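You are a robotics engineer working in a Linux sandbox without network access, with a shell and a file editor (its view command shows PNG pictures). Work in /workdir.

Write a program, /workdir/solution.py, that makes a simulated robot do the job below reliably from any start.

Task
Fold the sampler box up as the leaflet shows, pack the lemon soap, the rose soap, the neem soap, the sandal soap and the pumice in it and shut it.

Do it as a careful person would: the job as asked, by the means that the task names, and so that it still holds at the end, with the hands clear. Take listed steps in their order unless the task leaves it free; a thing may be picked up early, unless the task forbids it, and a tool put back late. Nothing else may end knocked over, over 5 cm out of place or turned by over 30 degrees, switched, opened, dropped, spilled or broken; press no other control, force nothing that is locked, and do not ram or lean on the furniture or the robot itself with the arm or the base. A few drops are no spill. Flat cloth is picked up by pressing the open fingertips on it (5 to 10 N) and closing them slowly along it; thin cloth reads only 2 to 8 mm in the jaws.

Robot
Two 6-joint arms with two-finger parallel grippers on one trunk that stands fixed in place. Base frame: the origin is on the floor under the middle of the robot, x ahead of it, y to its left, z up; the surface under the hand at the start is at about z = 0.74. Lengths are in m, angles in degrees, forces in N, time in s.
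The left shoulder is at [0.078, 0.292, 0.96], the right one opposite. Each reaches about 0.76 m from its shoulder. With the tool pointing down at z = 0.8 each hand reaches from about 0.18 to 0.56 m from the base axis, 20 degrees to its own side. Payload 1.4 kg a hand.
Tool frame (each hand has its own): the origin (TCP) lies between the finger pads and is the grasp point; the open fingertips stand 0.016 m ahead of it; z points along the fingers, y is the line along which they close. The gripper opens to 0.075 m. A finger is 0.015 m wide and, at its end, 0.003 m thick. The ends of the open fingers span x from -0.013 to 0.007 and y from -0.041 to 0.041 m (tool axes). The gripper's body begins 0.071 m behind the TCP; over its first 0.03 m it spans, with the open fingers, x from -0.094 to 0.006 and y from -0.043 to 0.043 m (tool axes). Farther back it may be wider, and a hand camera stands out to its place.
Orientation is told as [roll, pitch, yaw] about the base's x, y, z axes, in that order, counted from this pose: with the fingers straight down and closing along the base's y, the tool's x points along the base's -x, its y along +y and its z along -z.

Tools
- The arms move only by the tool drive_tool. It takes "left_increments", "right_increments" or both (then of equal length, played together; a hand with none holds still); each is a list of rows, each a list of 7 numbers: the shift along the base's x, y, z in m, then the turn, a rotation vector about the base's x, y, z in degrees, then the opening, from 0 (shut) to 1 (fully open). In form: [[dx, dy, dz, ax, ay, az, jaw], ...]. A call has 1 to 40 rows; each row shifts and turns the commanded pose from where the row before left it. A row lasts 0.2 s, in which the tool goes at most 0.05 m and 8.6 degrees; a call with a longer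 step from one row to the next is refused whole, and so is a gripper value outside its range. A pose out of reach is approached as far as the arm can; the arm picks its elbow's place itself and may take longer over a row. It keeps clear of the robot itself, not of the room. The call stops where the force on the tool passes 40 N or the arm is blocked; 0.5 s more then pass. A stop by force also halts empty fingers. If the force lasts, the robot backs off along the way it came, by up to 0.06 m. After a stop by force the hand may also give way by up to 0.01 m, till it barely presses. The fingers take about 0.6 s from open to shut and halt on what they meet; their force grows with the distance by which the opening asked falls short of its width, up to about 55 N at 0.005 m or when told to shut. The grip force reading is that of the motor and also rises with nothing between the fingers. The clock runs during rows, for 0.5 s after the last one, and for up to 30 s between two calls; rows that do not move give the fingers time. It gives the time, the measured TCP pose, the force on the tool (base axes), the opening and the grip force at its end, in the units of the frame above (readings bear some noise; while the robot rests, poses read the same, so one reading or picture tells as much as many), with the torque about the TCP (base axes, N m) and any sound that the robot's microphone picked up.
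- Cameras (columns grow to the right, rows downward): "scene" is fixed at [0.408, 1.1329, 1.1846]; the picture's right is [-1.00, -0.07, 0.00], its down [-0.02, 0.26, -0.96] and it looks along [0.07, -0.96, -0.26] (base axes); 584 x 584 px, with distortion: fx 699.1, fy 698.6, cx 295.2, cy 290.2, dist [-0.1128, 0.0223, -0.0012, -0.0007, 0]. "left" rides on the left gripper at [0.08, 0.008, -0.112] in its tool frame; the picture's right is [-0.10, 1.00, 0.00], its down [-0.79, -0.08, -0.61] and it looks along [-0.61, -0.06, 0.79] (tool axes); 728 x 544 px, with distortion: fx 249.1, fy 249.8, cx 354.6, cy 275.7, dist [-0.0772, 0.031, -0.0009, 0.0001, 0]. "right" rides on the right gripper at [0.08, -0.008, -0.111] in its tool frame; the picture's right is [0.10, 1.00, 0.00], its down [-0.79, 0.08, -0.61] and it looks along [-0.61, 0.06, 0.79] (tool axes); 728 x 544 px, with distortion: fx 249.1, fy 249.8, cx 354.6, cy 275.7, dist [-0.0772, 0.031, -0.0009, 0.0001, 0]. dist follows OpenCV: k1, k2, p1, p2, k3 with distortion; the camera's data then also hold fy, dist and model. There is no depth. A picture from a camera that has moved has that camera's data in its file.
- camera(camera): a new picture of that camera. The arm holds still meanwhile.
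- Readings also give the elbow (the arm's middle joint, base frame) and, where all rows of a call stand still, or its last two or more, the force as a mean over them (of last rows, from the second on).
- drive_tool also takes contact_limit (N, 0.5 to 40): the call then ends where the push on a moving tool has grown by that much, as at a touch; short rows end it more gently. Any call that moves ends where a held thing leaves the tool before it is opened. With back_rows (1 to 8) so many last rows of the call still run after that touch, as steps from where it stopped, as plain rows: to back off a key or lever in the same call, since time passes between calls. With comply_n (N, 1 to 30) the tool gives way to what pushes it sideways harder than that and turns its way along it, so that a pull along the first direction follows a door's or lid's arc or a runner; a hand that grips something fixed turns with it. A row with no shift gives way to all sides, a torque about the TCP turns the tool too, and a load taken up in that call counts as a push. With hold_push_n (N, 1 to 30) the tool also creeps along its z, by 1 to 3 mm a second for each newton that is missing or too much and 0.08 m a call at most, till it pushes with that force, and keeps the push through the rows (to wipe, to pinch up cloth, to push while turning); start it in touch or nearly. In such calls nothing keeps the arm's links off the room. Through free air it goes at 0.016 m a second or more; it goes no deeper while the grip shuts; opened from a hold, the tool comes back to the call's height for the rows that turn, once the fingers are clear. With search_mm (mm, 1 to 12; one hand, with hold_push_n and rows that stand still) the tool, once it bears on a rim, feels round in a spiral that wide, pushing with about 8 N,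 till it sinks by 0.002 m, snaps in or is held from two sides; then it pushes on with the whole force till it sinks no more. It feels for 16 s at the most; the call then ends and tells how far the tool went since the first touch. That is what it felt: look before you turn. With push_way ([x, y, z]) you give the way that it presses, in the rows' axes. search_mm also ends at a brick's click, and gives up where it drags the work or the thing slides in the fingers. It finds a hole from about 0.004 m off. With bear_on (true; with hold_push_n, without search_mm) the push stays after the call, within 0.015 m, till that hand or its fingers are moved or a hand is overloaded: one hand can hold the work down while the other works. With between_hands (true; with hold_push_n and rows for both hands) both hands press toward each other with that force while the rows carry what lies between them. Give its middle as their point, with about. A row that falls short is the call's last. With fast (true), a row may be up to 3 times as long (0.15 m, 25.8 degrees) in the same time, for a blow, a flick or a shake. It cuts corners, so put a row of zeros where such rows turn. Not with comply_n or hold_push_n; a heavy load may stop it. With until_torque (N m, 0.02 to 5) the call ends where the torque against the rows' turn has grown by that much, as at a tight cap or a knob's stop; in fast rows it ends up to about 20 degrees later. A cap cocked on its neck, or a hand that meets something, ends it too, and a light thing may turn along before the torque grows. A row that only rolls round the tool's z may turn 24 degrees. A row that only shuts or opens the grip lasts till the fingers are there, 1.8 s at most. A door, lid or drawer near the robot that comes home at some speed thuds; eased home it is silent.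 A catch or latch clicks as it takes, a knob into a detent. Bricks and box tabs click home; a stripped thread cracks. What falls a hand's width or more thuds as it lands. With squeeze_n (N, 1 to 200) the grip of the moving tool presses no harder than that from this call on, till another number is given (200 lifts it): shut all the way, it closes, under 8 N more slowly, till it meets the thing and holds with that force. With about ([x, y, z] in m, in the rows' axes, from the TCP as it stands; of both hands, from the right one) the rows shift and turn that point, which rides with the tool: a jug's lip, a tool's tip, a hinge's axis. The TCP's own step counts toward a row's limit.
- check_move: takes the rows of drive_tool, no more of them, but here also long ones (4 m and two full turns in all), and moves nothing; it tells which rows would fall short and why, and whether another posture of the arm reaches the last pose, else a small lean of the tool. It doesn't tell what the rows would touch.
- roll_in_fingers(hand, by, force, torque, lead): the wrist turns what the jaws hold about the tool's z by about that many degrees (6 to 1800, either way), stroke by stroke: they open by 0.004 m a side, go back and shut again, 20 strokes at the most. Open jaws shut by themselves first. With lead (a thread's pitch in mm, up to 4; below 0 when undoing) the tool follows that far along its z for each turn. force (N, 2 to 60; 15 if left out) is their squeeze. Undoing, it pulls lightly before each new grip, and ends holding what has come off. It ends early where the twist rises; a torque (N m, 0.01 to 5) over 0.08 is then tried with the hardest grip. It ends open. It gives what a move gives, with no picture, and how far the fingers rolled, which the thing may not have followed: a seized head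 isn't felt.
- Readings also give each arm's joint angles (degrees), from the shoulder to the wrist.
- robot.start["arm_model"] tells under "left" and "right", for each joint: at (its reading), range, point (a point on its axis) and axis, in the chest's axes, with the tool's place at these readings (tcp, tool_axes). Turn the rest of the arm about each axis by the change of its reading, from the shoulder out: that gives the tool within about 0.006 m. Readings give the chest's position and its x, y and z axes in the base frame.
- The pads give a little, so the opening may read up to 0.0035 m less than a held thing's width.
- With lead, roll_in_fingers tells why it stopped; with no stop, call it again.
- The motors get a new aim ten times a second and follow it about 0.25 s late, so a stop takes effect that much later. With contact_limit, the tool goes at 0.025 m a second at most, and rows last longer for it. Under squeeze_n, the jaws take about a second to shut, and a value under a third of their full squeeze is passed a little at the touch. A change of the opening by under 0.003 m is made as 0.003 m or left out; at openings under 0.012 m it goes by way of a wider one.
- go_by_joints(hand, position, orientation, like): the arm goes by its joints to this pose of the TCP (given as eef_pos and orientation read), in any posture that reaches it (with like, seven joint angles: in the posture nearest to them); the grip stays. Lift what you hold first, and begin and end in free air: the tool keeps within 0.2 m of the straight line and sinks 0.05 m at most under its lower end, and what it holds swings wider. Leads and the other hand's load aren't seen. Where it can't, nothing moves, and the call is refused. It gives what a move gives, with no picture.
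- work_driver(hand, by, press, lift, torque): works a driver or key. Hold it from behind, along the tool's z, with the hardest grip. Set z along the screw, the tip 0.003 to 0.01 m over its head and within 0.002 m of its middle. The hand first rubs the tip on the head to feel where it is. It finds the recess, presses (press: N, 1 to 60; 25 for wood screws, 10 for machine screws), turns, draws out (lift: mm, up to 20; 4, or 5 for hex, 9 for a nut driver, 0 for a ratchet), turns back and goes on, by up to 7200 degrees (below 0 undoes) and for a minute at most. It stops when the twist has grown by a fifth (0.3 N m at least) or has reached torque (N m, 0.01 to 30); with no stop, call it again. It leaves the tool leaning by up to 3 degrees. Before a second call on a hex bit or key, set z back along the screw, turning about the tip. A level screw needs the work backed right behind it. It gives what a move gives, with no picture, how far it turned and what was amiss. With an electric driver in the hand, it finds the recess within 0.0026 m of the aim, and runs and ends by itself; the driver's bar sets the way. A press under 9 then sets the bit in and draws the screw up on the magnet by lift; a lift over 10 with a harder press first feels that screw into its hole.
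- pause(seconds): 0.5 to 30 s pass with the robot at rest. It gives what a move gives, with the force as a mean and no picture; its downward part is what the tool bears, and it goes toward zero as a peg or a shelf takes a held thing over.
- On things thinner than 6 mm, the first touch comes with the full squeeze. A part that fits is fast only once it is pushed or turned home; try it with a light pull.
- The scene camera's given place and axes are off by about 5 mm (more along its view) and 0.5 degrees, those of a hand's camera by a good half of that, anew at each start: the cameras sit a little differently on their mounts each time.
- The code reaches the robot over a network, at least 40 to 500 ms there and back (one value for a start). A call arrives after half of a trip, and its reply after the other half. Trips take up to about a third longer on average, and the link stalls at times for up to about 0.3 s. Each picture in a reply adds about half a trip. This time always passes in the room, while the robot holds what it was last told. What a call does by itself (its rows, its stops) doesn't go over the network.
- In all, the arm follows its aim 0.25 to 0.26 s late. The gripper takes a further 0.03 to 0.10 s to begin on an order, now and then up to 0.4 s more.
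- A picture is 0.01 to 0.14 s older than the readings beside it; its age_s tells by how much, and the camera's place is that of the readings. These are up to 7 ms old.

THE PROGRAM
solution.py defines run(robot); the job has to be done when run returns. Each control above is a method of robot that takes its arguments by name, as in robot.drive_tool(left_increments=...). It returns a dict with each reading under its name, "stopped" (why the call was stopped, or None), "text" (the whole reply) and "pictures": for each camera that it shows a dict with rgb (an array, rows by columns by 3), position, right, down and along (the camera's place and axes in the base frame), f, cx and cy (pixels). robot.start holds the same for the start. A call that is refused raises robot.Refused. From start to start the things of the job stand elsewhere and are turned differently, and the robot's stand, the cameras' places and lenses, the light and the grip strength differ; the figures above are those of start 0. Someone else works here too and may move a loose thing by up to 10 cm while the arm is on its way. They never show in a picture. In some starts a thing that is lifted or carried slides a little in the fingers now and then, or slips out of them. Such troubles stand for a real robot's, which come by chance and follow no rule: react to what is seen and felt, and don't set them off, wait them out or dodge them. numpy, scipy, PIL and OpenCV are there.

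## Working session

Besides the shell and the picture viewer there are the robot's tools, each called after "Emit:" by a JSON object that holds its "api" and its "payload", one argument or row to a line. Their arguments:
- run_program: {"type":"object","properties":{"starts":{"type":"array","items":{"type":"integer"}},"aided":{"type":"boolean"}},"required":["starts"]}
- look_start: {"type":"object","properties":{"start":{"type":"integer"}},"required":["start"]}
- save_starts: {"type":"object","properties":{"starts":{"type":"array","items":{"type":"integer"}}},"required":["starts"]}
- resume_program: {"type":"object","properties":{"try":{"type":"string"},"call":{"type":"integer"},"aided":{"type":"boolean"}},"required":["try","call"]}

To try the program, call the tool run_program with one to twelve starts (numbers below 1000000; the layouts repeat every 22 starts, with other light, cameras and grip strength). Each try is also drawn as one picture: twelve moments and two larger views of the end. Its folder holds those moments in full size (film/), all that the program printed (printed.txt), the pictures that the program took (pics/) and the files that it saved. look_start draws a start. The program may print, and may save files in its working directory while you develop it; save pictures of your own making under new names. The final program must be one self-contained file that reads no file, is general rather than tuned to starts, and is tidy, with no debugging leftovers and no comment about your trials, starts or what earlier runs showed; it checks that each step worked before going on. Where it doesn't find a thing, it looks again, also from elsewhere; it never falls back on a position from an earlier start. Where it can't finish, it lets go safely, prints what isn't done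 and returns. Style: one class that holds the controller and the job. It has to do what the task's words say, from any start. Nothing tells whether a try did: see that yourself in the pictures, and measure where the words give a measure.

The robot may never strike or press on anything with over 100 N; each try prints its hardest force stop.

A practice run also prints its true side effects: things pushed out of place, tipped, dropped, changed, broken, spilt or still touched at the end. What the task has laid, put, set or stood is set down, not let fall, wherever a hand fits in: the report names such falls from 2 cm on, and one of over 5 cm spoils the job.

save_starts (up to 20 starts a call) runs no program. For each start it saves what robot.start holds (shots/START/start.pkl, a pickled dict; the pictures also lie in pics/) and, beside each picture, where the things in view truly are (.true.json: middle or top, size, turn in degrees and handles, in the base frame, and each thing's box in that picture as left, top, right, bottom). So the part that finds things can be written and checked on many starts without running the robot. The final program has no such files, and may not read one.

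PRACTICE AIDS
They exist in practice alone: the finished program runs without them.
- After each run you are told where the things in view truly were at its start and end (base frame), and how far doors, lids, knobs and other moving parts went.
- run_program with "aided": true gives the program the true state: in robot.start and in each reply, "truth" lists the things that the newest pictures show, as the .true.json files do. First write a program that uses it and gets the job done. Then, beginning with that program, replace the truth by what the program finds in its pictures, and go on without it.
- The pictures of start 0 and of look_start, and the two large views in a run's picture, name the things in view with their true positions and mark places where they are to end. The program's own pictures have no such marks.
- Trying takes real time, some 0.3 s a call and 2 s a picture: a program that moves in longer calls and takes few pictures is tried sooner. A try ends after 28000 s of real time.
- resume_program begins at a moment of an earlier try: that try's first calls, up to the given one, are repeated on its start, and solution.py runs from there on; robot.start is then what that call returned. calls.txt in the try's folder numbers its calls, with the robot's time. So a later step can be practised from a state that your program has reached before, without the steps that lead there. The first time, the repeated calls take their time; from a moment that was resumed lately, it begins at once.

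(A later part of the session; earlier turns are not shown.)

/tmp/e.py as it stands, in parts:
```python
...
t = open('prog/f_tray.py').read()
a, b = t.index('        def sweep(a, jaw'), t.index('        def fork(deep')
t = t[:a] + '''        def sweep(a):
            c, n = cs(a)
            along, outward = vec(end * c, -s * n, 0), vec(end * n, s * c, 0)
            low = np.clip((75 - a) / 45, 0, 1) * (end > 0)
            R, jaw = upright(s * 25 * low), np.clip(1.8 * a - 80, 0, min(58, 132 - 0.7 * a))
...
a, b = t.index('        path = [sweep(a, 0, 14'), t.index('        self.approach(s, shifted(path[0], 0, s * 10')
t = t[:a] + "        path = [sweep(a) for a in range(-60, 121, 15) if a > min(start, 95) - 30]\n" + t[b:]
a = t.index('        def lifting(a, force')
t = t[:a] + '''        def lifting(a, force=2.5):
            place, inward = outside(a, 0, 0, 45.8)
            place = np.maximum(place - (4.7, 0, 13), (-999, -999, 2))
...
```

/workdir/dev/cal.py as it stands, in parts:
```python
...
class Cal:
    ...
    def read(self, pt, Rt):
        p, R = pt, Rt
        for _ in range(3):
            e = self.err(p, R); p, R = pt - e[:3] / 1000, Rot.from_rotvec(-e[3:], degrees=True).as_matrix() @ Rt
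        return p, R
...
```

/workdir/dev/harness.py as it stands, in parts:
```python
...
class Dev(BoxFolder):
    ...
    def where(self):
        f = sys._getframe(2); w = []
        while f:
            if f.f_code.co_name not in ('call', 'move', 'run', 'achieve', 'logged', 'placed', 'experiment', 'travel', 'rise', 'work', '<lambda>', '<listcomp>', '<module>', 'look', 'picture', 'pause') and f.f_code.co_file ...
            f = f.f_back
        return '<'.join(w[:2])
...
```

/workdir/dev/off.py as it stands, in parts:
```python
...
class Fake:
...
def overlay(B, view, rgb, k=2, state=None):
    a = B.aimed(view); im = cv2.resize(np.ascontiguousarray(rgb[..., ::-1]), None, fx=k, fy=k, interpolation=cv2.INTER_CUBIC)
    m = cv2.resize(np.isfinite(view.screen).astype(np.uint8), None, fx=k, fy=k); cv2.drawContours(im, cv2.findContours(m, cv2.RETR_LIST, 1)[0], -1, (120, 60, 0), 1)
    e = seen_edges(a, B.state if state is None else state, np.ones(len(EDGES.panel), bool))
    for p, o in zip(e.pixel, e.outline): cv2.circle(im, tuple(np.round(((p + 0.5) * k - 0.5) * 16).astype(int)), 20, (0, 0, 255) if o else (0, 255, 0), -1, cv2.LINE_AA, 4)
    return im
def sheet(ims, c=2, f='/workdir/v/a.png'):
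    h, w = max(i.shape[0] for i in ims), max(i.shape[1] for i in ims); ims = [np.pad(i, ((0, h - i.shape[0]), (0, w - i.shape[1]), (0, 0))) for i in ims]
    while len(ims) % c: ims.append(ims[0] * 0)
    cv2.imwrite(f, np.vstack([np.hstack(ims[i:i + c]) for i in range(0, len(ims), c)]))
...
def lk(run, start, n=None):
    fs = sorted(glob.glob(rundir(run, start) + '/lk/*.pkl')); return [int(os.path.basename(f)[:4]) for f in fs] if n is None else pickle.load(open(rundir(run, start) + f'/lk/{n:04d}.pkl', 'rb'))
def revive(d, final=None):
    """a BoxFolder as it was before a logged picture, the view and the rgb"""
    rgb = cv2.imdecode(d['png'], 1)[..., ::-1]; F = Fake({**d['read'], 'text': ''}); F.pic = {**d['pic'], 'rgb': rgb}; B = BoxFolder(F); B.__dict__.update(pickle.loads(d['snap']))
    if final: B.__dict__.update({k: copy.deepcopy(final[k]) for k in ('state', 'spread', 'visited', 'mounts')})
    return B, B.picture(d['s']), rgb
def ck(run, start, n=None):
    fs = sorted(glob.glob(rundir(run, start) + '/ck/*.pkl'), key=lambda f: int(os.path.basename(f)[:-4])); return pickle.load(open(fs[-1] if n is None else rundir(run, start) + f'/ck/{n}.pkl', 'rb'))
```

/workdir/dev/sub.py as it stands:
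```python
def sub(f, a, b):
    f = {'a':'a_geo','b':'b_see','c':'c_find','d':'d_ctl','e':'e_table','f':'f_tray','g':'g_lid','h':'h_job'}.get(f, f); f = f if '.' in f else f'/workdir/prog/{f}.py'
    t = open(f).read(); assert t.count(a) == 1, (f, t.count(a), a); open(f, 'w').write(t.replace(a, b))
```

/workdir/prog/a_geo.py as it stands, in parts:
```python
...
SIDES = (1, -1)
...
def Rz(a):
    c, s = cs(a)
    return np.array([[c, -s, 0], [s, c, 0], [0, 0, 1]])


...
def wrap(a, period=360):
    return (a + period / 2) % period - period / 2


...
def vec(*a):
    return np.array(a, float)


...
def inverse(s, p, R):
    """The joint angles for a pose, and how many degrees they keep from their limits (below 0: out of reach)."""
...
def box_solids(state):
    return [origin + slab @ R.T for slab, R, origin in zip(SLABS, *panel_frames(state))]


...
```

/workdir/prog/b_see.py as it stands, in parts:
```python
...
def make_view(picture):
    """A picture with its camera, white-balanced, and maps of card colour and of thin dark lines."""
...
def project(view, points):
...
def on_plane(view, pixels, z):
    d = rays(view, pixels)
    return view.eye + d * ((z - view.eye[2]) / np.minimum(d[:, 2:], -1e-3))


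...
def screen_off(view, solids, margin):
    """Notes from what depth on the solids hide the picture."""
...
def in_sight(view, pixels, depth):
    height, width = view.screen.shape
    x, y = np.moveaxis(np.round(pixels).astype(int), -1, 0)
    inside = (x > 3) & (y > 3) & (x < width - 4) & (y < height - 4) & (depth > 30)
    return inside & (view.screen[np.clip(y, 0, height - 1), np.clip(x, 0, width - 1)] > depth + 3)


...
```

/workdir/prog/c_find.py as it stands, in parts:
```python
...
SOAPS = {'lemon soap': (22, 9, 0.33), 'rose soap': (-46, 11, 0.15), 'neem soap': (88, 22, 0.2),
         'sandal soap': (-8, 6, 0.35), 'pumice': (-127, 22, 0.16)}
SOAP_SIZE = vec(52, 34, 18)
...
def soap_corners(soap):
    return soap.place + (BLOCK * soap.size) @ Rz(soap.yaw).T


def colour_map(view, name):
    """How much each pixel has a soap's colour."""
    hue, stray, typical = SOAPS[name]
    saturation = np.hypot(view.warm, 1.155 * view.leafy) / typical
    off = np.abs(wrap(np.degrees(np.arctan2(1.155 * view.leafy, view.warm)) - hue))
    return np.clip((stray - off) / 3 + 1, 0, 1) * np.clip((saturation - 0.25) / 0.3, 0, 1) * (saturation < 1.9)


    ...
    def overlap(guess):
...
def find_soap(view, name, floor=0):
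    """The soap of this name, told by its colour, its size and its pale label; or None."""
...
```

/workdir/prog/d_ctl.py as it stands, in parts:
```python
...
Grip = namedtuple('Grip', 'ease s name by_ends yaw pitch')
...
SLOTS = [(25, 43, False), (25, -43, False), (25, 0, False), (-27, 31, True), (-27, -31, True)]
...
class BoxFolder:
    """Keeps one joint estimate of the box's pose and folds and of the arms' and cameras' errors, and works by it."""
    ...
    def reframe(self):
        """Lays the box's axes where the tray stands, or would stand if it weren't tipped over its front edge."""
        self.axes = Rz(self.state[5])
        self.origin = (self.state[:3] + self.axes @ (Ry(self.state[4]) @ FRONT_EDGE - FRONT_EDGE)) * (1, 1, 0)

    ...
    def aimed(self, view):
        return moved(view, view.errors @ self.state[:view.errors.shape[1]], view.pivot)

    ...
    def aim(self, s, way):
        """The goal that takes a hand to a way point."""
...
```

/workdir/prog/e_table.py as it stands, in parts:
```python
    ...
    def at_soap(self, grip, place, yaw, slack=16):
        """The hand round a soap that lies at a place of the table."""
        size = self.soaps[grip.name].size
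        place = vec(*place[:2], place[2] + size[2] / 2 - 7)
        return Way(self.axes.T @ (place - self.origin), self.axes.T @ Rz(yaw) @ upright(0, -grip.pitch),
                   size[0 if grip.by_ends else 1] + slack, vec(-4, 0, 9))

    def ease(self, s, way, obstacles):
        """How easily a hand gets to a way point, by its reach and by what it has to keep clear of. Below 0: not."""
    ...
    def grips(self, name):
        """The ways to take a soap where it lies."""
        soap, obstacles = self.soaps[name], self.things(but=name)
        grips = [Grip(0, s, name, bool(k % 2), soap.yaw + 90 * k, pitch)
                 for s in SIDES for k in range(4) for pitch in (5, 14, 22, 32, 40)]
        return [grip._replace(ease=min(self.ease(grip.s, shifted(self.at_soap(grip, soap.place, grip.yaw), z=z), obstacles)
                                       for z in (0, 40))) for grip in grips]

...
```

```bash
cd /workdir && cat > /tmp/g1.py <<'E'
exec(open('/workdir/dev/off.py').read())
def load(run,start,n):
    c=ck(run,start,n); B=BoxFolder(Fake(c['reading'])); B.__dict__.update(c); return B
if __name__=='__main__':
    B=load(86,11,51); print({k:(v.place.round(),round(v.yaw)) for k,v in B.soaps.items()},B.near_edge,B.work_y)
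    for g in sorted(B.grips('sandal soap'))[::-1][:6]:
        w=B.at_soap(g,B.soaps[g.name].place,g.yaw); print(g,inverse(g.s,*B.aim(g.s,w)[:2]))
    d=lk(86,11,53); print(d['read']['right_joint_angles'] if 'right_joint_angles' in d['read'] else d['read']['right_joint angles'],d['read']['right_orientation'],d['read']['right_eef_pos'])
    C,v,rgb=revive(d); cv2.imwrite('/workdir/v/a.png',overlay(C,v,rgb,1))
E
python3 /tmp/g1.py; sed -n '54,56p' runs/086_start11/calls.txt | cut -c1-300; cat prog/c_find.py | sed -n '60,139p'
```

```text
{'lemon soap': (array([346., 220.,   9.]), -1), 'rose soap': (array([ 291., -355.,    9.]), 30), 'neem soap': (array([267., 180.,   9.]), -40), 'sandal soap': (array([ 226., -298.,    9.]), -10), 'pumice': (array([380., 151.,   9.]), 29)} 166.30580309935232 -55.0
Grip(ease=np.float64(4.01784810503338), s=-1, name='sandal soap', by_ends=False, yaw=np.float64(170.24765169533646), pitch=32) (array([   4.4,   29.7,  132.5,   49.7,   82.6, -110. ]), np.float64(8.026654337587345))
Grip(ease=np.float64(3.0271720793358696), s=-1, name='sandal soap', by_ends=False, yaw=np.float64(170.24765169533646), pitch=40) (array([   3.3,   37.2,  124.8,   58. ,   81.7, -111. ]), np.float64(7.034268602917578))
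Grip(ease=np.float64(1.4035968710481939), s=-1, name='sandal soap', by_ends=False, yaw=np.float64(170.24765169533646), pitch=22) (array([   6.3,   20.5,  142.2,   39.2,   84.2, -108.7]), np.float64(9.331855002230085))
Grip(ease=np.float64(-8.739298851981275), s=-1, name='sandal soap', by_ends=True, yaw=np.float64(80.24765169533647), pitch=5) (array([  8.1,   4.8, 159.2,  14.8,  86.2, -73.1]), np.float64(15.777859671712406))
Grip(ease=np.float64(-9.556739176503267), s=1, name='sandal soap', by_ends=True, yaw=np.float64(260.24765169533646), pitch=40) (array([ 72.6,  70.7,  49.4,  21.6,  73.4, -21. ]), 20.623683015448073)
Grip(ease=np.float64(-10.818910634885588), s=-1, name='sandal soap', by_ends=True, yaw=np.float64(80.24765169533647), pitch=14) (array([ -1.4,   2.8, 160.7,  14.7,  77.1, -82.4]), np.float64(14.285855916556244))
[2.8, 24.9, 0.0, 122.5, 64.4, 83.5, -110.4] [28.6, -15.9, 107.3] [0.2594, -0.3127, 0.8101]
54 84.3 s drive_tool
55 85.6 s drive_tool
56 91.2 s drive_tool
    return cv2.distanceTransform((~mask).astype(np.uint8), cv2.DIST_L2, 5) * CELL


def lookup(table, points):
    return table[tuple(np.moveaxis(cells(points), -1, 0))]


# each soap's hue, how far that may stray, and its saturation
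SOAPS = {'lemon soap': (22, 9, 0.33), 'rose soap': (-46, 11, 0.15), 'neem soap': (88, 22, 0.2),
         'sandal soap': (-8, 6, 0.35), 'pumice': (-127, 22, 0.16)}
SOAP_SIZE = vec(52, 34, 18)
LABEL = np.array([[0.43 * cs(a)[0], 0.41 * cs(a)[1], 0.5] for a in range(0, 360, 20)])
BLOCK = cuboid(*[(-0.5, 0.5)] * 3)


def soap_corners(soap):
    return soap.place + (BLOCK * soap.size) @ Rz(soap.yaw).T


def colour_map(view, name):
    """How much each pixel has a soap's colour."""
    hue, stray, typical = SOAPS[name]
    saturation = np.hypot(view.warm, 1.155 * view.leafy) / typical
    off = np.abs(wrap(np.degrees(np.arctan2(1.155 * view.leafy, view.warm)) - hue))
    return np.clip((stray - off) / 3 + 1, 0, 1) * np.clip((saturation - 0.25) / 0.3, 0, 1) * (saturation < 1.9)


def fit_soap(view, colour, place, size):
    """The block of this size, near this place, whose picture best overlaps the colour."""
    (x, y), depth = [a[0] for a in project(view, place[None])]
    half = int(60 * view.focal[0] / depth) + 4
    corner = np.maximum(0, [int(x) - half, int(y) - half])
    window = np.s_[corner[1]:int(y) + half, corner[0]:int(x) + half]
    seen = view.screen[window] > depth
    patch = colour[window] * seen
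    shape = np.vstack([BLOCK * (size - 1.2), LABEL * size])

    def overlap(guess):
        pixels = project(view, vec(*guess[:2], place[2]) + shape @ Rz(2 * guess[2]).T)[0]
        pixels = np.round((pixels - corner + 0.5) * 48 - 8).astype(np.int32)
        drawn = np.zeros(3 * np.array(patch.shape), np.uint8)
        cv2.fillConvexPoly(drawn, cv2.convexHull(pixels[:8]), 255, cv2.LINE_8, 4)
        if size[2] < 20:
            cv2.fillConvexPoly(drawn, pixels[8:], 0, cv2.LINE_8, 4)
        drawn = cv2.resize(drawn, patch.shape[::-1], interpolation=cv2.INTER_AREA) * seen / 255
        return 1 - np.abs(drawn - patch).sum() / (drawn.sum() + patch.sum() + 1), drawn.sum()

    def improved(guess, step, tries):
        simplex = guess + step * np.vstack([np.zeros(3), np.eye(3)])
        options = dict(initial_simplex=simplex, maxfev=tries, xatol=0.2, fatol=1e-3)
        return minimize(lambda g: -overlap(g)[0], guess, method='Nelder-Mead', options=options)

    rough = min((improved(vec(*place[:2], yaw / 2), 7, 20) for yaw in (0, 45, 90, 135)), key=lambda fit: fit.fun)
    best = improved(rough.x, 3, 70).x
    soap = SimpleNamespace(place=vec(*best[:2], place[2]), yaw=wrap(2 * best[2], 180), size=size,
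                           match=overlap(best)[0], blur=depth / view.focal[0])
    pixels, depths = project(view, soap_corners(soap))
    soap.whole = in_sight(view, pixels, depths).all()
    return soap


def find_soap(view, name, floor=0):
    """The soap of this name, told by its colour, its size and its pale label; or None."""
    colour = colour_map(view, name)
    mask = cv2.morphologyEx((colour > 0.8).astype(np.uint8), cv2.MORPH_OPEN, np.ones((2, 2)))
    found = []
    for outline in cv2.findContours(cv2.dilate(mask, np.ones((3, 3))), cv2.RETR_EXTERNAL, cv2.CHAIN_APPROX_SIMPLE)[0]:
        pixels = outline[:, 0].astype(float)
        place = on_plane(view, [(pixels.min(0) + pixels.max(0)) / 2], floor + 9)[0]
        area = cv2.contourArea(cv2.convexHull(outline))
        true_area = area * ((place - view.eye) @ view.axes[:, 2] / view.focal[0]) ** 2
        if area > 60 and 400 < true_area < 7000 and 100 < place[0] < 850 and abs(place[1]) < 560:
            soap = fit_soap(view, colour, place, SOAP_SIZE)
            if soap.match < 0.8 and soap.blur < 1.2:
                on_edge = fit_soap(view, colour, on_plane(view, [pixels.mean(0)], floor + 17)[0], SOAP_SIZE[[0, 2, 1]])
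                soap = on_edge if on_edge.match > soap.match + 0.08 else soap
            found.append(soap)
    return max((soap for soap in found if soap.match > 0.68), key=lambda soap: soap.match, default=None)
```

View /workdir/v/a.png

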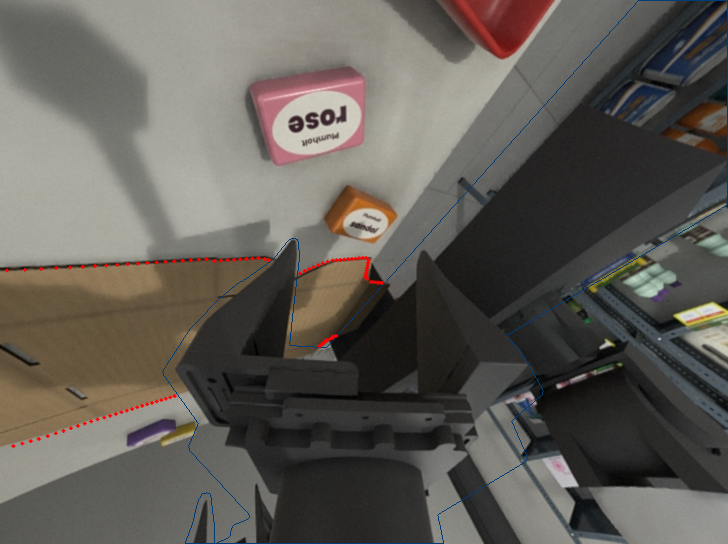

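```bash
cd /workdir && cat /tmp/m3.py; sed -n '1,58p' prog/c_find.py; python3 - <<'E'
exec(open('/workdir/dev/off.py').read())
ims=[]
for n in (426,428):
    B,v,rgb=revive(lk(86,5,n)); ims.append(overlay(B,v,rgb,1))
sheet(ims)
E
```

```text
exec(open('/workdir/dev/off.py').read())
ims=[]
for k in map(int,sys.argv[1:]):
    st=pickle.load(open(f'/workdir/shots/{k}/start.pkl','rb')); F=Fake({**st,'text':''}); F.camera=lambda camera:{'pictures':st['pictures'],'text':''}; B=BoxFolder(F); B.find_box()
    V=[B.look(s) for s in (1,-1,0)]; t0=time.time(); B.map_table([B.aimed(v) for v in V if v]); y=B.work_y; area=B.off_work_area(y); W=B.in_the_way(y); txt=''
    im=np.dstack([(B.clutter>0)*(B.on_table()>0)*120+40]*3).astype(np.uint8); im[area==0]+=np.uint8([0,50,50]); im[footprint([B.origin+BLANK@B.axes.T])]//=np.uint8([3,2,1])
    for n in B.soaps: im[footprint([soap_corners(B.soaps[n])])]=(255,0,0) if n not in W else (0,0,255)
    for n in W:
        soap=B.soaps[n]; g=max(B.grips(n), key=lambda grip: grip.ease - 0.05 * grip.pitch + 0.01 * grip.s * soap.place[1]); sp=B.free_spot(n,g.s,area)[0]; txt+=f' {n[:3]} e{g.ease:.0f} s{g.s} p{g.pitch}'
        cv2.line(im,tuple(cells(soap.place)[::-1].tolist()),tuple(cells(sp)[::-1].tolist()),(0,255,0),1); soap.place=sp+(0,0,9); soap.yaw=90*g.by_ends; im[footprint([soap_corners(soap)])]=(0,255,0)
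    print(k,f'near {B.near_edge:.0f} left {B.left_edge:.0f} y {y}',[round(B.stage_x(s,y)) for s in('walls','front','lid')],f'cost {B.trouble_at(y):.0f}',txt,'| left over',B.in_the_way(y),'| hard',[n[:3] for n in B.soaps if max(B.grips(n)).ease<0],f'{time.time()-t0:.0f}s')
    im=np.ascontiguousarray(im[::-1,::-1]); cv2.putText(im,str(k),(5,215),0,0.55,(0,255,255),2); ims.append(im)
sheet(ims,6)
CELL = 4
GRID = table_grid(CELL)


def find_fingertips(view, p, R, jaw):
    """Where the camera sees the open fingertips, less where they should be, in the tool's axes; or None."""
    pixels = []
    for s in SIDES:
        x, y = project(view, (p + R @ vec(4, s * (jaw / 2 + 1), 16))[None])[0][0].astype(int) - (22, 20)
        patch = cv2.resize(view.grey[y:y + 50, x:x + 44], None, fx=4, fy=4, interpolation=cv2.INTER_CUBIC)
        finger, ground = np.percentile(patch[-30:], 10), min(np.median(patch[:30]), np.percentile(patch[:120], 40))
        labels = cv2.connectedComponents((patch < (finger + ground) / 2).astype(np.uint8))[1]
        label = np.bincount(labels[-1][labels[-1] > 0], minlength=1).argmax()
        ys, xs = np.nonzero(labels == label)
        if label == 0 or ys.min() < 8 or ground - finger < 25 or np.ptp(xs[ys < ys.min() + 12]) > 34:
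            return None
        pixels.append((x + (xs[ys < ys.min() + 8].mean() + 0.5) / 4 - 0.5, y + ys.min() / 4 - 0.5))
    a, b = rays(view, pixels)
    far = np.linalg.lstsq(np.c_[a, -b], R[:, 1] * (jaw + 3.5), rcond=None)[0]
    return R.T @ (view.eye + (a * far[0] + b * far[1]) / 2 - p) - vec(5.6, 0, 15.5)


def table_reach(views, middle, outward):
    """How far the table reaches from a point on it in a direction: to the straight step that most pictures show."""
    reach, along = np.arange(6, 400, 3), np.arange(-220, 220, 5)
    grid = middle + reach[:, None, None] * outward + along[:, None] * np.cross(EZ, outward)
    total, count = 0, 0
    for view in views:
        light, seen = from_above(view, np.log(view.grey + 10), grid)
        tint = from_above(view, np.hypot(view.warm, view.leafy), grid)[0]
        plain = (seen & (tint < 0.05))[:-4] & seen[4:] & (from_above(view, view.card, grid)[0] < 0.5)[4:]
        total += (np.clip(np.abs(light[4:] - light[:-4]) - 0.02, 0, 0.1) * plain).sum(1)
        count += plain.sum(1)
    step = np.convolve(total / (count + 30), np.ones(3) / 3, 'same')
    return reach[2 + np.argmax(step > 0.75 * step.max())] + 3


def bare_table(view):
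    """The cells of the table's map where a picture shows plain table."""
    light = np.log(view.grey + 10)
    plain = (cv2.morphologyEx(light, cv2.MORPH_GRADIENT, np.ones((3, 3))) < 0.16) & (np.hypot(view.warm, view.leafy) < 0.05)
    bare, seen = from_above(view, plain.astype(np.float32), GRID)
    return cv2.morphologyEx((seen & (bare > 0.9)).astype(np.uint8), cv2.MORPH_OPEN, np.ones((7, 7)))


def cells(points):
    index = np.round((points[..., :2] - GRID[0, 0, :2]) / CELL).astype(np.int32)
    return np.clip(index, 0, np.array(GRID.shape[:2], np.int32) - 1)


def footprint(solids):
    """The cells of the table's map that lie under the solids."""
    mask = np.zeros(GRID.shape[:2], np.uint8)
    for solid in solids:
        cv2.fillConvexPoly(mask, cv2.convexHull(cells(solid)[:, ::-1].copy()), 1)
    return mask > 0
```

View /workdir/v/a.png

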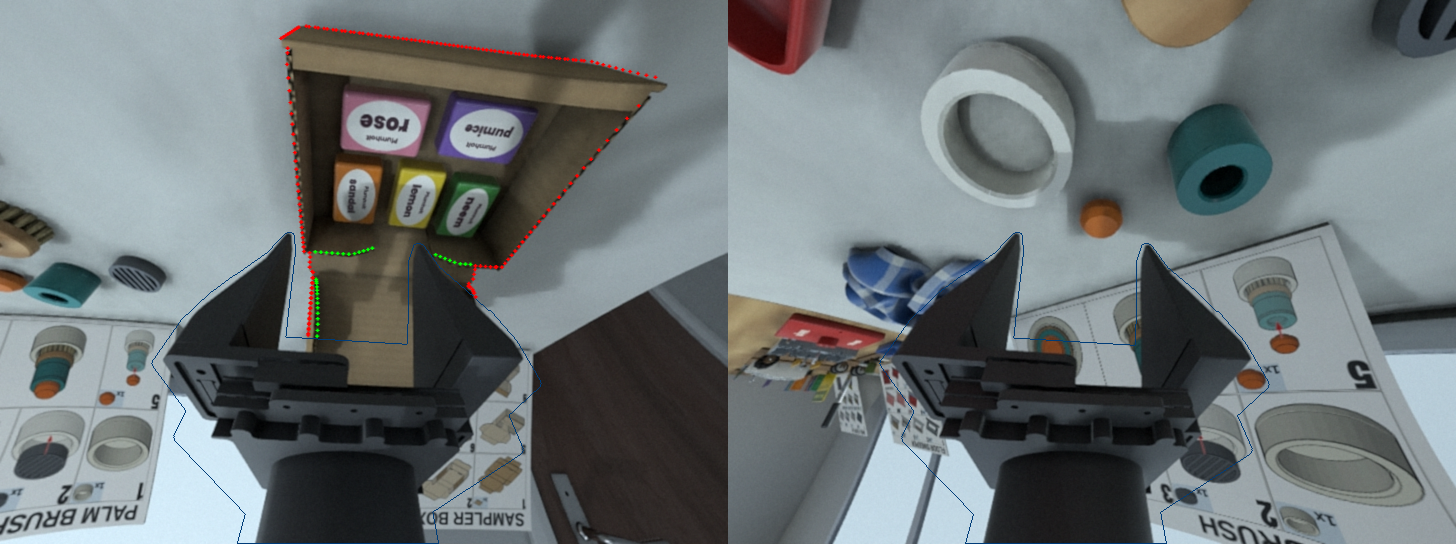

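```bash
cd /workdir && python3 - <<'E'
exec(open('/workdir/dev/off.py').read())
ims=[]
for n,w in ((426,np.s_[20:290,270:670]),(475,np.s_[80:350,170:570])):
    B,v,rgb=revive(lk(86,5,n)); ims.append(rgb[w][...,::-1].copy())
    ims.append(np.dstack([colour_map(v,k)[w]*255 for k in ('rose soap','lemon soap','sandal soap')]).astype(np.uint8))
    pale=(np.hypot(v.warm,v.leafy)<0.07); ims.append(np.dstack([pale[w]*255]*3).astype(np.uint8))
    print([(k[:4],o and round(o.match,2)) for k in SOAPS for o in [find_soap(B.aimed(v),k)]])
    h=np.degrees(np.arctan2(1.155*v.leafy,v.warm)); sat=np.hypot(v.warm,1.155*v.leafy)
    if n==426: print([(round(float(h[y,x])),round(float(sat[y,x]),2),round(float(v.grey[y,x]))) for x,y in ((340,170),(360,160),(325,180),(320,150),(385,190),(350,240),(355,195))])
sheet(ims,3)
E
```

```text
[('lemo', np.float64(0.81)), ('rose', np.float64(0.8)), ('neem', np.float64(0.78)), ('sand', np.float64(0.72)), ('pumi', np.float64(0.85))]
[(-5, 0.36, 102), (-6, 0.33, 38), (7, 0.16, 27), (-1, 0.14, 35), (0, 0.16, 29), (-1, 0.16, 49), (-17, 0.01, 119)]
[('lemo', np.float64(0.87)), ('rose', np.float64(0.9)), ('neem', np.float64(0.86)), ('sand', np.float64(0.74)), ('pumi', np.float64(0.89))]
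```

View /workdir/v/a.png

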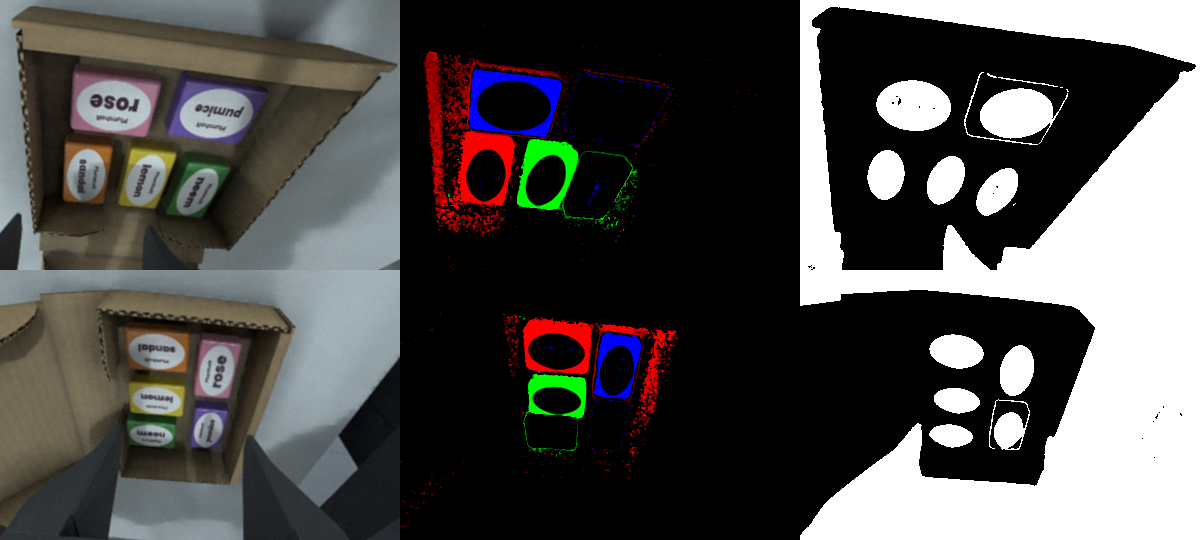

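```bash
cd /workdir && cat > /tmp/s1.py <<'E'
exec(open('/workdir/dev/off.py').read())
# soap detection over logged looks: found/true/false
import collections
C=collections.Counter(); t0=time.time()
for run,start in ((86,5),(86,11),(86,12),(86,13),(85,2),(85,7),(72,14),(72,19),(72,21)):
    for n in lk(run,start):
        d=lk(run,start,n)
        if not (n<28 and n%2==0 or d['where'].startswith('spot') and n%3==0 or n in (426,428,475,433)): continue
        B,v,rgb=revive(d); a=B.aimed(v)
        if d['T'].get('I',0)>80: screen_off(a,box_solids(B.state)[1:],1)
        for k in SOAPS:
            o=find_soap(a,k); t=d['ts'].get(k)
            if o and t:
                e=np.linalg.norm(o.place[:2]-np.array(t['centre'][:2])*1000); good=e<35; C[k[:3],'scene' if d['s']==0 else 'hand',bool(good)]+=1
                if not good: print(run,start,n,k,round(o.match,2),o.place.round(),o.size,o.whole)
                if n in(426,475) : print(n,k,round(o.match,2),end='; ')
print(sorted(C.items()),time.time()-t0)
E
python3 /tmp/s1.py
python3 - <<'E'
exec(open('dev/sub.py').read())
sub('c','''# each soap's hue, how far that may stray, and its saturation
SOAPS = {'lemon soap': (22, 9, 0.33), 'rose soap': (-46, 11, 0.15), 'neem soap': (88, 22, 0.2),
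         'sandal soap': (-8, 6, 0.35), 'pumice': (-127, 22, 0.16)}''','''# Each soap's hue, how far that may stray, and its least and its usual saturation.
SOAPS = {'lemon soap': (22, 9, 0.12, 0.33), 'rose soap': (-46, 11, 0.04, 0.15), 'neem soap': (88, 22, 0.05, 0.2),
         'sandal soap': (-8, 6, 0.14, 0.35), 'pumice': (-127, 22, 0.04, 0.16)}''')
sub('c','''    hue, stray, typical = SOAPS[name]
    saturation = np.hypot(view.warm, 1.155 * view.leafy) / typical
    off = np.abs(wrap(np.degrees(np.arctan2(1.155 * view.leafy, view.warm)) - hue))
    return np.clip((stray - off) / 3 + 1, 0, 1) * np.clip((saturation - 0.25) / 0.3, 0, 1) * (saturation < 1.9)


def fit_soap(view, colour, place, size):''','''    hue, stray, least, usual = SOAPS[name]
    saturation = np.hypot(view.warm, 1.155 * view.leafy)
    off = np.abs(wrap(np.degrees(np.arctan2(1.155 * view.leafy, view.warm)) - hue))
    strong = np.clip((saturation - least) / (0.28 * usual), 0, 1) * (saturation < 1.9 * usual)
    return np.clip((stray - off) / 3 + 1, 0, 1) * strong


def fit_soap(view, colour, place, size, labelled):''')
sub('c','''    def overlap(guess):
''','''    def overlap(guess, label=labelled):
''')
sub('c','''        if size[2] < 20:
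''','''        if label:
''')
sub('c','''(drawn.sum() + patch.sum() + 1), drawn.sum()''','''(drawn.sum() + patch.sum() + 1)''')
sub('c','''-overlap(g)[0], guess''','''-overlap(g), guess''')
sub('c','''match=overlap(best)[0], blur''','''match=overlap(best), blur''')
sub('c','''    soap.whole = in_sight(view, pixels, depths).all()
    return soap
''','''    soap.whole = in_sight(view, pixels, depths).all()
    soap.likely = soap.match > max(0.68, overlap(best, False)) if labelled else soap.whole and soap.match > 0.83
    return soap
''')
sub('c','''def find_soap(view, name, floor=0):''','''def find_soap(view, name):''')
sub('c','''floor + 9)[0]''','''9)[0]''')
sub('c','''            soap = fit_soap(view, colour, place, SOAP_SIZE)
            if soap.match < 0.8 and soap.blur < 1.2:
                on_edge = fit_soap(view, colour, on_plane(view, [pixels.mean(0)], floor + 17)[0], SOAP_SIZE[[0, 2, 1]])
                soap = on_edge if on_edge.match > soap.match + 0.08 else soap
            found.append(soap)
    return max((soap for soap in found if soap.match > 0.68), key=lambda soap: soap.match, default=None)''','''            found.append(fit_soap(view, colour, place, SOAP_SIZE, True))
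            if found[-1].match < 0.78 and found[-1].blur < 1.2:
                for size in (SOAP_SIZE, SOAP_SIZE[[0, 2, 1]]):
                    found.append(fit_soap(view, colour, on_plane(view, [pixels.mean(0)], size[2] / 2)[0], size, False))
    return max((soap for soap in found if soap.likely), key=lambda soap: soap.match, default=None)''')
E
python3 /tmp/s1.py
```

```text
426 lemon soap 0.83; 426 rose soap 0.8; 426 neem soap 0.77; 86 5 426 sandal soap 0.72 [ 555. -534.    9.] [52. 34. 18.] False
426 sandal soap 0.72; 426 pumice 0.85; 86 5 428 sandal soap 0.69 [ 580. -535.    9.] [52. 34. 18.] True
475 lemon soap 1.0; 475 rose soap 1.0; 475 neem soap 1.0; 86 5 475 sandal soap 1.0 [295. -83.   9.] [52. 34. 18.] False
475 sandal soap 1.0; 475 pumice 1.0; 86 12 2 rose soap 0.9 [ 638. -290.    9.] [52. 34. 18.] True
86 13 2 sandal soap 0.93 [ 508. -180.    9.] [52. 34. 18.] False
86 13 20 sandal soap 0.89 [ 605. -466.    9.] [52. 34. 18.] False
72 14 2 rose soap 0.91 [ 447. -390.    9.] [52. 34. 18.] True
72 14 2 sandal soap 0.89 [ 551. -420.    9.] [52. 34. 18.] True
72 19 2 rose soap 0.96 [ 356. -209.    9.] [52. 34. 18.] False
72 19 2 sandal soap 0.86 [ 459. -255.    9.] [52. 34. 18.] False
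[(('lem', 'hand', True), 47), (('lem', 'scene', True), 10), (('nee', 'hand', True), 40), (('nee', 'scene', True), 10), (('pum', 'hand', True), 51), (('pum', 'scene', True), 9), (('ros', 'hand', False), 3), (('ros', 'hand', True), 37), (('ros', 'scene', True), 10), (('san', 'hand', False), 7), (('san', 'hand', True), 32), (('san', 'scene', True), 10)] 13.88395881652832
86 5 366 sandal soap 0.7 [ 563. -535.    9.] [52. 34. 18.] False
86 5 417 lemon soap 0.77 [424. -63.   9.] [52. 34. 18.] False
426 lemon soap 0.83; 426 rose soap 0.79; 426 neem soap 0.77; 426 sandal soap 0.77; 426 pumice 0.85; 86 12 2 rose soap 0.9 [ 639. -291.    9.] [52. 34. 18.] True
86 13 18 sandal soap 0.78 [ 601. -470.    9.] [52. 34. 18.] False
86 13 20 sandal soap 0.89 [ 604. -462.    9.] [52. 34. 18.] False
72 14 2 rose soap 0.91 [ 447. -390.    9.] [52. 34. 18.] True
72 14 2 sandal soap 0.81 [ 552. -422.    9.] [52. 34. 18.] True
72 19 2 rose soap 0.95 [ 356. -209.    9.] [52. 34. 18.] False
72 19 2 sandal soap 0.77 [ 458. -252.    9.] [52. 34. 18.] True
[(('lem', 'hand', False), 1), (('lem', 'hand', True), 39), (('lem', 'scene', True), 10), (('nee', 'hand', True), 36), (('nee', 'scene', True), 10), (('pum', 'hand', True), 49), (('pum', 'scene', True), 9), (('ros', 'hand', False), 3), (('ros', 'hand', True), 35), (('ros', 'scene', True), 10), (('san', 'hand', False), 5), (('san', 'hand', True), 28), (('san', 'scene', True), 10)] 13.394697189331055
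```

```bash
cd /workdir && python3 - <<'E'
exec(open('dev/sub.py').read())
sub('c','''    pixels, depths = project(view, soap_corners(soap))
    soap.whole = in_sight(view, pixels, depths).all()
    soap.likely = soap.match > max(0.68, overlap(best, False)) if labelled else soap.whole and soap.match > 0.83
''','''    showing = in_sight(view, *project(view, soap.place + shape @ Rz(soap.yaw).T))
    soap.whole = showing.all()
    soap.likely = soap.whole and soap.match > 0.83
    if labelled:
        soap.likely = showing[8:].mean() > 0.7 and soap.match > max(0.68, overlap(best, False))
''')
E
sed -i '/screen_off(a/d' /tmp/s1.py; python3 /tmp/s1.py
cat > /tmp/g2.py <<'E'
exec(open('/tmp/g1.py').read().split('if __name__')[0])
B=load(86,5,404); print(B.origin,B.state[5],B.soaps['sandal soap'].place)
box=box_solids(B.state)
for x,y in ((367,-42),(378,-90),(378,60),(392,-35)):
  B.state[:2]=x,y; B.reframe(); box=box_solids(B.state); print(x,y)
  for slot in SLOTS:
    print('  ',slot,end=' ')
    for s in SIDES:
        print(' s',s,[round(B.ease(s,B.at_soap(Grip(0,s,'sandal soap',slot[2],0,p),B.origin+B.axes@vec(*slot[:2],12),B.state[5],4),box),1).item() for p in (5,14,22,32,40)],end='')
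    print()
B=load(86,5,404); print([(round(g.ease,1).item(),g.s,g.by_ends,g.pitch) for g in sorted(B.grips('sandal soap'))[::-1][:8]])
E
python3 /tmp/g2.py
```

```text
426 lemon soap 0.83; 426 rose soap 0.79; 426 neem soap 0.78; 426 pumice 0.85; 475 lemon soap 0.87; 475 rose soap 0.9; 475 neem soap 0.86; 475 sandal soap 0.79; 475 pumice 0.9; 86 12 2 rose soap 0.9 [ 639. -291.    9.] [52. 34. 18.] True
86 12 20 sandal soap 0.68 [ 681. -543.    9.] [52. 34. 18.] True
72 14 2 rose soap 0.91 [ 447. -390.    9.] [52. 34. 18.] True
72 14 2 sandal soap 0.81 [ 552. -422.    9.] [52. 34. 18.] True
72 19 2 sandal soap 0.77 [ 458. -252.    9.] [52. 34. 18.] True
[(('lem', 'hand', True), 36), (('lem', 'scene', True), 9), (('nee', 'hand', True), 28), (('nee', 'scene', True), 10), (('pum', 'hand', True), 44), (('pum', 'scene', True), 9), (('ros', 'hand', False), 2), (('ros', 'hand', True), 34), (('ros', 'scene', True), 9), (('san', 'hand', False), 3), (('san', 'hand', True), 24), (('san', 'scene', True), 10)] 13.147787809371948
[363.8 -40.9  -0. ] -0.18937826212662415 [ 475.6 -259.4    9. ]
367 -42
   (25, 43, False)  s 1 [-2.0, -1.5, -1.3, -1.8, -2.0] s -1 [-2.0, -1.5, -1.3, -1.8, -2.0]
   (25, -43, False)  s 1 [-2.0, -1.6, -2.0, -2.0, -2.0] s -1 [-2.0, -1.6, -2.0, -2.0, -2.0]
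   (25, 0, False)  s 1 [1.5, 0.5, -0.3, -1.0, -1.3] s -1 [1.5, 0.5, -0.3, -1.0, -1.3]
   (-27, 31, True)  s 1 [1.8, 0.8, 0.0, -2.0, -7.4] s -1 [1.8, 0.8, 0.0, -2.0, -7.4]
   (-27, -31, True)  s 1 [1.8, 0.7, -0.1, -2.0, -7.6] s -1 [1.8, 0.7, -0.1, -2.0, -7.6]
378 -90
   (25, 43, False)  s 1 [-2.0, -1.5, -1.3, -1.8, -2.0] s -1 [-2.0, -1.5, -1.3, -1.8, -2.0]
   (25, -43, False)  s 1 [-120.0, -60.8, -2.0, -2.0, -2.0] s -1 [-2.0, -1.6, -2.0, -2.0, -2.0]
   (25, 0, False)  s 1 [-42.2, 0.5, -0.3, -1.0, -1.3] s -1 [1.5, 0.5, -0.3, -1.0, -1.3]
   (-27, 31, True)  s 1 [1.8, 0.8, 0.0, -2.0, -2.0] s -1 [1.8, 0.8, 0.0, -2.0, -2.0]
   (-27, -31, True) Traceback (most recent call last):
  File "/tmp/g2.py", line 9, in <module>
    print(' s',s,[round(B.ease(s,B.at_soap(Grip(0,s,'sandal soap',slot[2],0,p),B.origin+B.axes@vec(*slot[:2],12),B.state[5],4),box),1).item() for p in (5,14,22,32,40)],end='')
                  ^^^^^^^^^^^^^^^^^^^^^^^^^^^^^^^^^^^^^^^^^^^^^^^^^^^^^^^^^^^^^^^^^^^^^^^^^^^^^^^^^^^^^^^^^^^^^^^^^^^^^^^^^^^^^^^^^^^^^^^^^
AttributeError: 'float' object has no attribute 'item'
```

```bash
cd /workdir && python3 - <<'E'
exec(open('/workdir/dev/off.py').read())
B,v,rgb=revive(lk(86,5,426)); a=B.aimed(v)
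_f=fit_soap
def fit_soap(*k):
    o=_f(*k); print(k[3],k[4],o.place.round(),round(o.yaw),round(o.match,2),o.whole,o.likely); return o
print(find_soap(a,'sandal soap'))
cv2.imwrite('/workdir/v/a.png',np.hstack([overlay(B,v,rgb,2)[200:560,560:960],cv2.resize(np.dstack([colour_map(a,'sandal soap')*255]*3).astype(np.uint8),None,fx=2,fy=2)[200:560,560:960]]))
E
```

```text
[52. 34. 18.] True [ 559. -536.    9.] -78 0.88 False False
[52. 34. 18.] True [391. -86.   9.] -1 0.67 True False
[52. 34. 18.] False [391. -88.   9.] -3 0.5 True False
[52. 18. 34.] False [374. -86.  17.] 89 0.46 True False
None
```

```bash
cd /workdir && sed -i "s/'sandal soap': (-8, 6, 0.14, 0.35)/'sandal soap': (-8, 6, 0.18, 0.35)/; s/'lemon soap': (22, 9, 0.12, 0.33)/'lemon soap': (22, 9, 0.14, 0.33)/; s/(0.28 \* usual)/(0.2 * usual)/" prog/c_find.py && python3 /tmp/s1.py && python3 - <<'E'
exec(open('/workdir/dev/off.py').read())
import collections; C=collections.Counter(); M=collections.defaultdict(list)
for f in sorted(glob.glob('/workdir/shots/*/start.pkl')):
    st=pickle.load(open(f,'rb')); v=make_view(st['pictures']['scene'])
    for k in SOAPS:
        o=find_soap(v,k); C[k,bool(o)]+=1
        if o: M[k].append(o.match)
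print(sorted(C.items())); print({k:np.percentile(m,[0,25,50]).round(2).tolist() for k,m in M.items()})
E
```

```text
86 5 20 sandal soap 0.71 [ 574. -521.    9.] [52. 34. 18.] True
86 5 351 sandal soap 0.7 [ 587. -556.    9.] [52. 34. 18.] True
86 5 381 sandal soap 0.69 [ 586. -561.    9.] [52. 34. 18.] False
426 lemon soap 0.83; 426 rose soap 0.8; 426 neem soap 0.79; 426 sandal soap 0.76; 426 pumice 0.86; 475 lemon soap 0.87; 475 rose soap 0.9; 475 neem soap 0.87; 475 sandal soap 0.81; 475 pumice 0.9; 86 11 20 sandal soap 0.71 [ 586. -572.    9.] [52. 34. 18.] True
86 12 2 rose soap 0.91 [ 638. -291.    9.] [52. 34. 18.] True
86 12 20 sandal soap 0.74 [ 681. -543.    9.] [52. 34. 18.] True
72 14 2 rose soap 0.91 [ 447. -390.    9.] [52. 34. 18.] True
72 14 2 sandal soap 0.76 [ 551. -421.    9.] [52. 34. 18.] True
72 19 2 sandal soap 0.72 [ 457. -250.    9.] [52. 34. 18.] True
72 19 6 sandal soap 0.7 [ 638. -450.    9.] [52. 34. 18.] True
[(('lem', 'hand', True), 34), (('lem', 'scene', True), 9), (('nee', 'hand', True), 27), (('nee', 'scene', True), 10), (('pum', 'hand', True), 44), (('pum', 'scene', True), 9), (('ros', 'hand', False), 2), (('ros', 'hand', True), 34), (('ros', 'scene', True), 9), (('san', 'hand', False), 8), (('san', 'hand', True), 24), (('san', 'scene', True), 9)] 13.17534351348877
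[(('lemon soap', False), 1), (('lemon soap', True), 28), (('neem soap', True), 29), (('pumice', True), 29), (('rose soap', True), 29), (('sandal soap', False), 4), (('sandal soap', True), 25)]
{'lemon soap': [0.76, 0.83, 0.85], 'rose soap': [0.8, 0.91, 0.94], 'neem soap': [0.8, 0.88, 0.9], 'sandal soap': [0.69, 0.74, 0.81], 'pumice': [0.84, 0.9, 0.92]}
```

```bash
cd /workdir && sed -i "s/'sandal soap': (-8, 6, 0.18, 0.35)/'sandal soap': (-8, 6, 0.13, 0.35)/; s/'lemon soap': (22, 9, 0.14, 0.33)/'lemon soap': (22, 9, 0.1, 0.33)/; s/(0.2 \* usual)/(0.28 * usual)/" prog/c_find.py && python3 - <<'E'
exec(open('dev/sub.py').read())
sub('c','''    patch = colour[window] * seen
''','''    patch = colour[window] * seen
    if depth < view.focal[0]:
        patch *= np.clip(2 * cv2.blur(view.grey[window], (3, 3)) / (np.average(view.grey[window], None, patch + 1e-9)), 0, 1)
''')
E
python3 - <<'E'
exec(open('dev/sub.py').read())
sub('c','''    if depth < view.focal[0]:
        patch *= np.clip(2 * cv2.blur(view.grey[window], (3, 3)) / (np.average(view.grey[window], None, patch + 1e-9)), 0, 1)
''','')
sub('c','''    saturation = np.hypot(view.warm, 1.155 * view.leafy)
''','''    saturation = np.hypot(view.warm, 1.155 * view.leafy)
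    least += 0.25 * least * (cv2.blur(view.grey, (3, 3)) < 55)
''')
sub('c','''    least += 0.25 * least * (cv2.blur(view.grey, (3, 3)) < 55)''','''    least = least * np.where(cv2.blur(view.grey, (3, 3)) < 55, 1.35, 1)''')
E
cat > /tmp/s2.py <<'E'
exec(open('/workdir/dev/off.py').read())
import collections; C=collections.Counter(); M=collections.defaultdict(list)
for f in sorted(glob.glob('/workdir/shots/*/start.pkl')):
    st=pickle.load(open(f,'rb')); v=make_view(st['pictures']['scene'])
    for k in SOAPS:
        o=find_soap(v,k); C[k,bool(o)]+=1
        if o: M[k].append(o.match)
print(sorted(C.items())); print({k:np.percentile(m,[0,25,50]).round(2).tolist() for k,m in M.items()})
E
python3 /tmp/s1.py; python3 /tmp/s2.py
```

```text
426 lemon soap 0.85; 426 rose soap 0.8; 426 neem soap 0.78; 426 sandal soap 0.76; 426 pumice 0.85; 86 5 428 sandal soap 0.68 [ 580. -535.    9.] [52. 34. 18.] True
475 lemon soap 0.89; 475 rose soap 0.9; 475 neem soap 0.86; 475 sandal soap 0.82; 475 pumice 0.89; 86 12 2 rose soap 0.9 [ 639. -291.    9.] [52. 34. 18.] True
72 14 2 rose soap 0.91 [ 447. -390.    9.] [52. 34. 18.] True
72 14 2 sandal soap 0.82 [ 551. -421.    9.] [52. 34. 18.] True
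72 19 2 sandal soap 0.79 [ 458. -252.    9.] [52. 34. 18.] True
[(('lem', 'hand', True), 36), (('lem', 'scene', True), 9), (('nee', 'hand', True), 28), (('nee', 'scene', True), 10), (('pum', 'hand', True), 44), (('pum', 'scene', True), 9), (('ros', 'hand', False), 2), (('ros', 'hand', True), 34), (('ros', 'scene', True), 9), (('san', 'hand', False), 3), (('san', 'hand', True), 25), (('san', 'scene', True), 10)] 13.82319164276123
[(('lemon soap', True), 29), (('neem soap', True), 29), (('pumice', True), 29), (('rose soap', True), 29), (('sandal soap', False), 1), (('sandal soap', True), 28)]
{'lemon soap': [0.77, 0.87, 0.89], 'rose soap': [0.78, 0.9, 0.93], 'neem soap': [0.78, 0.86, 0.88], 'sandal soap': [0.7, 0.79, 0.83], 'pumice': [0.82, 0.88, 0.91]}
```

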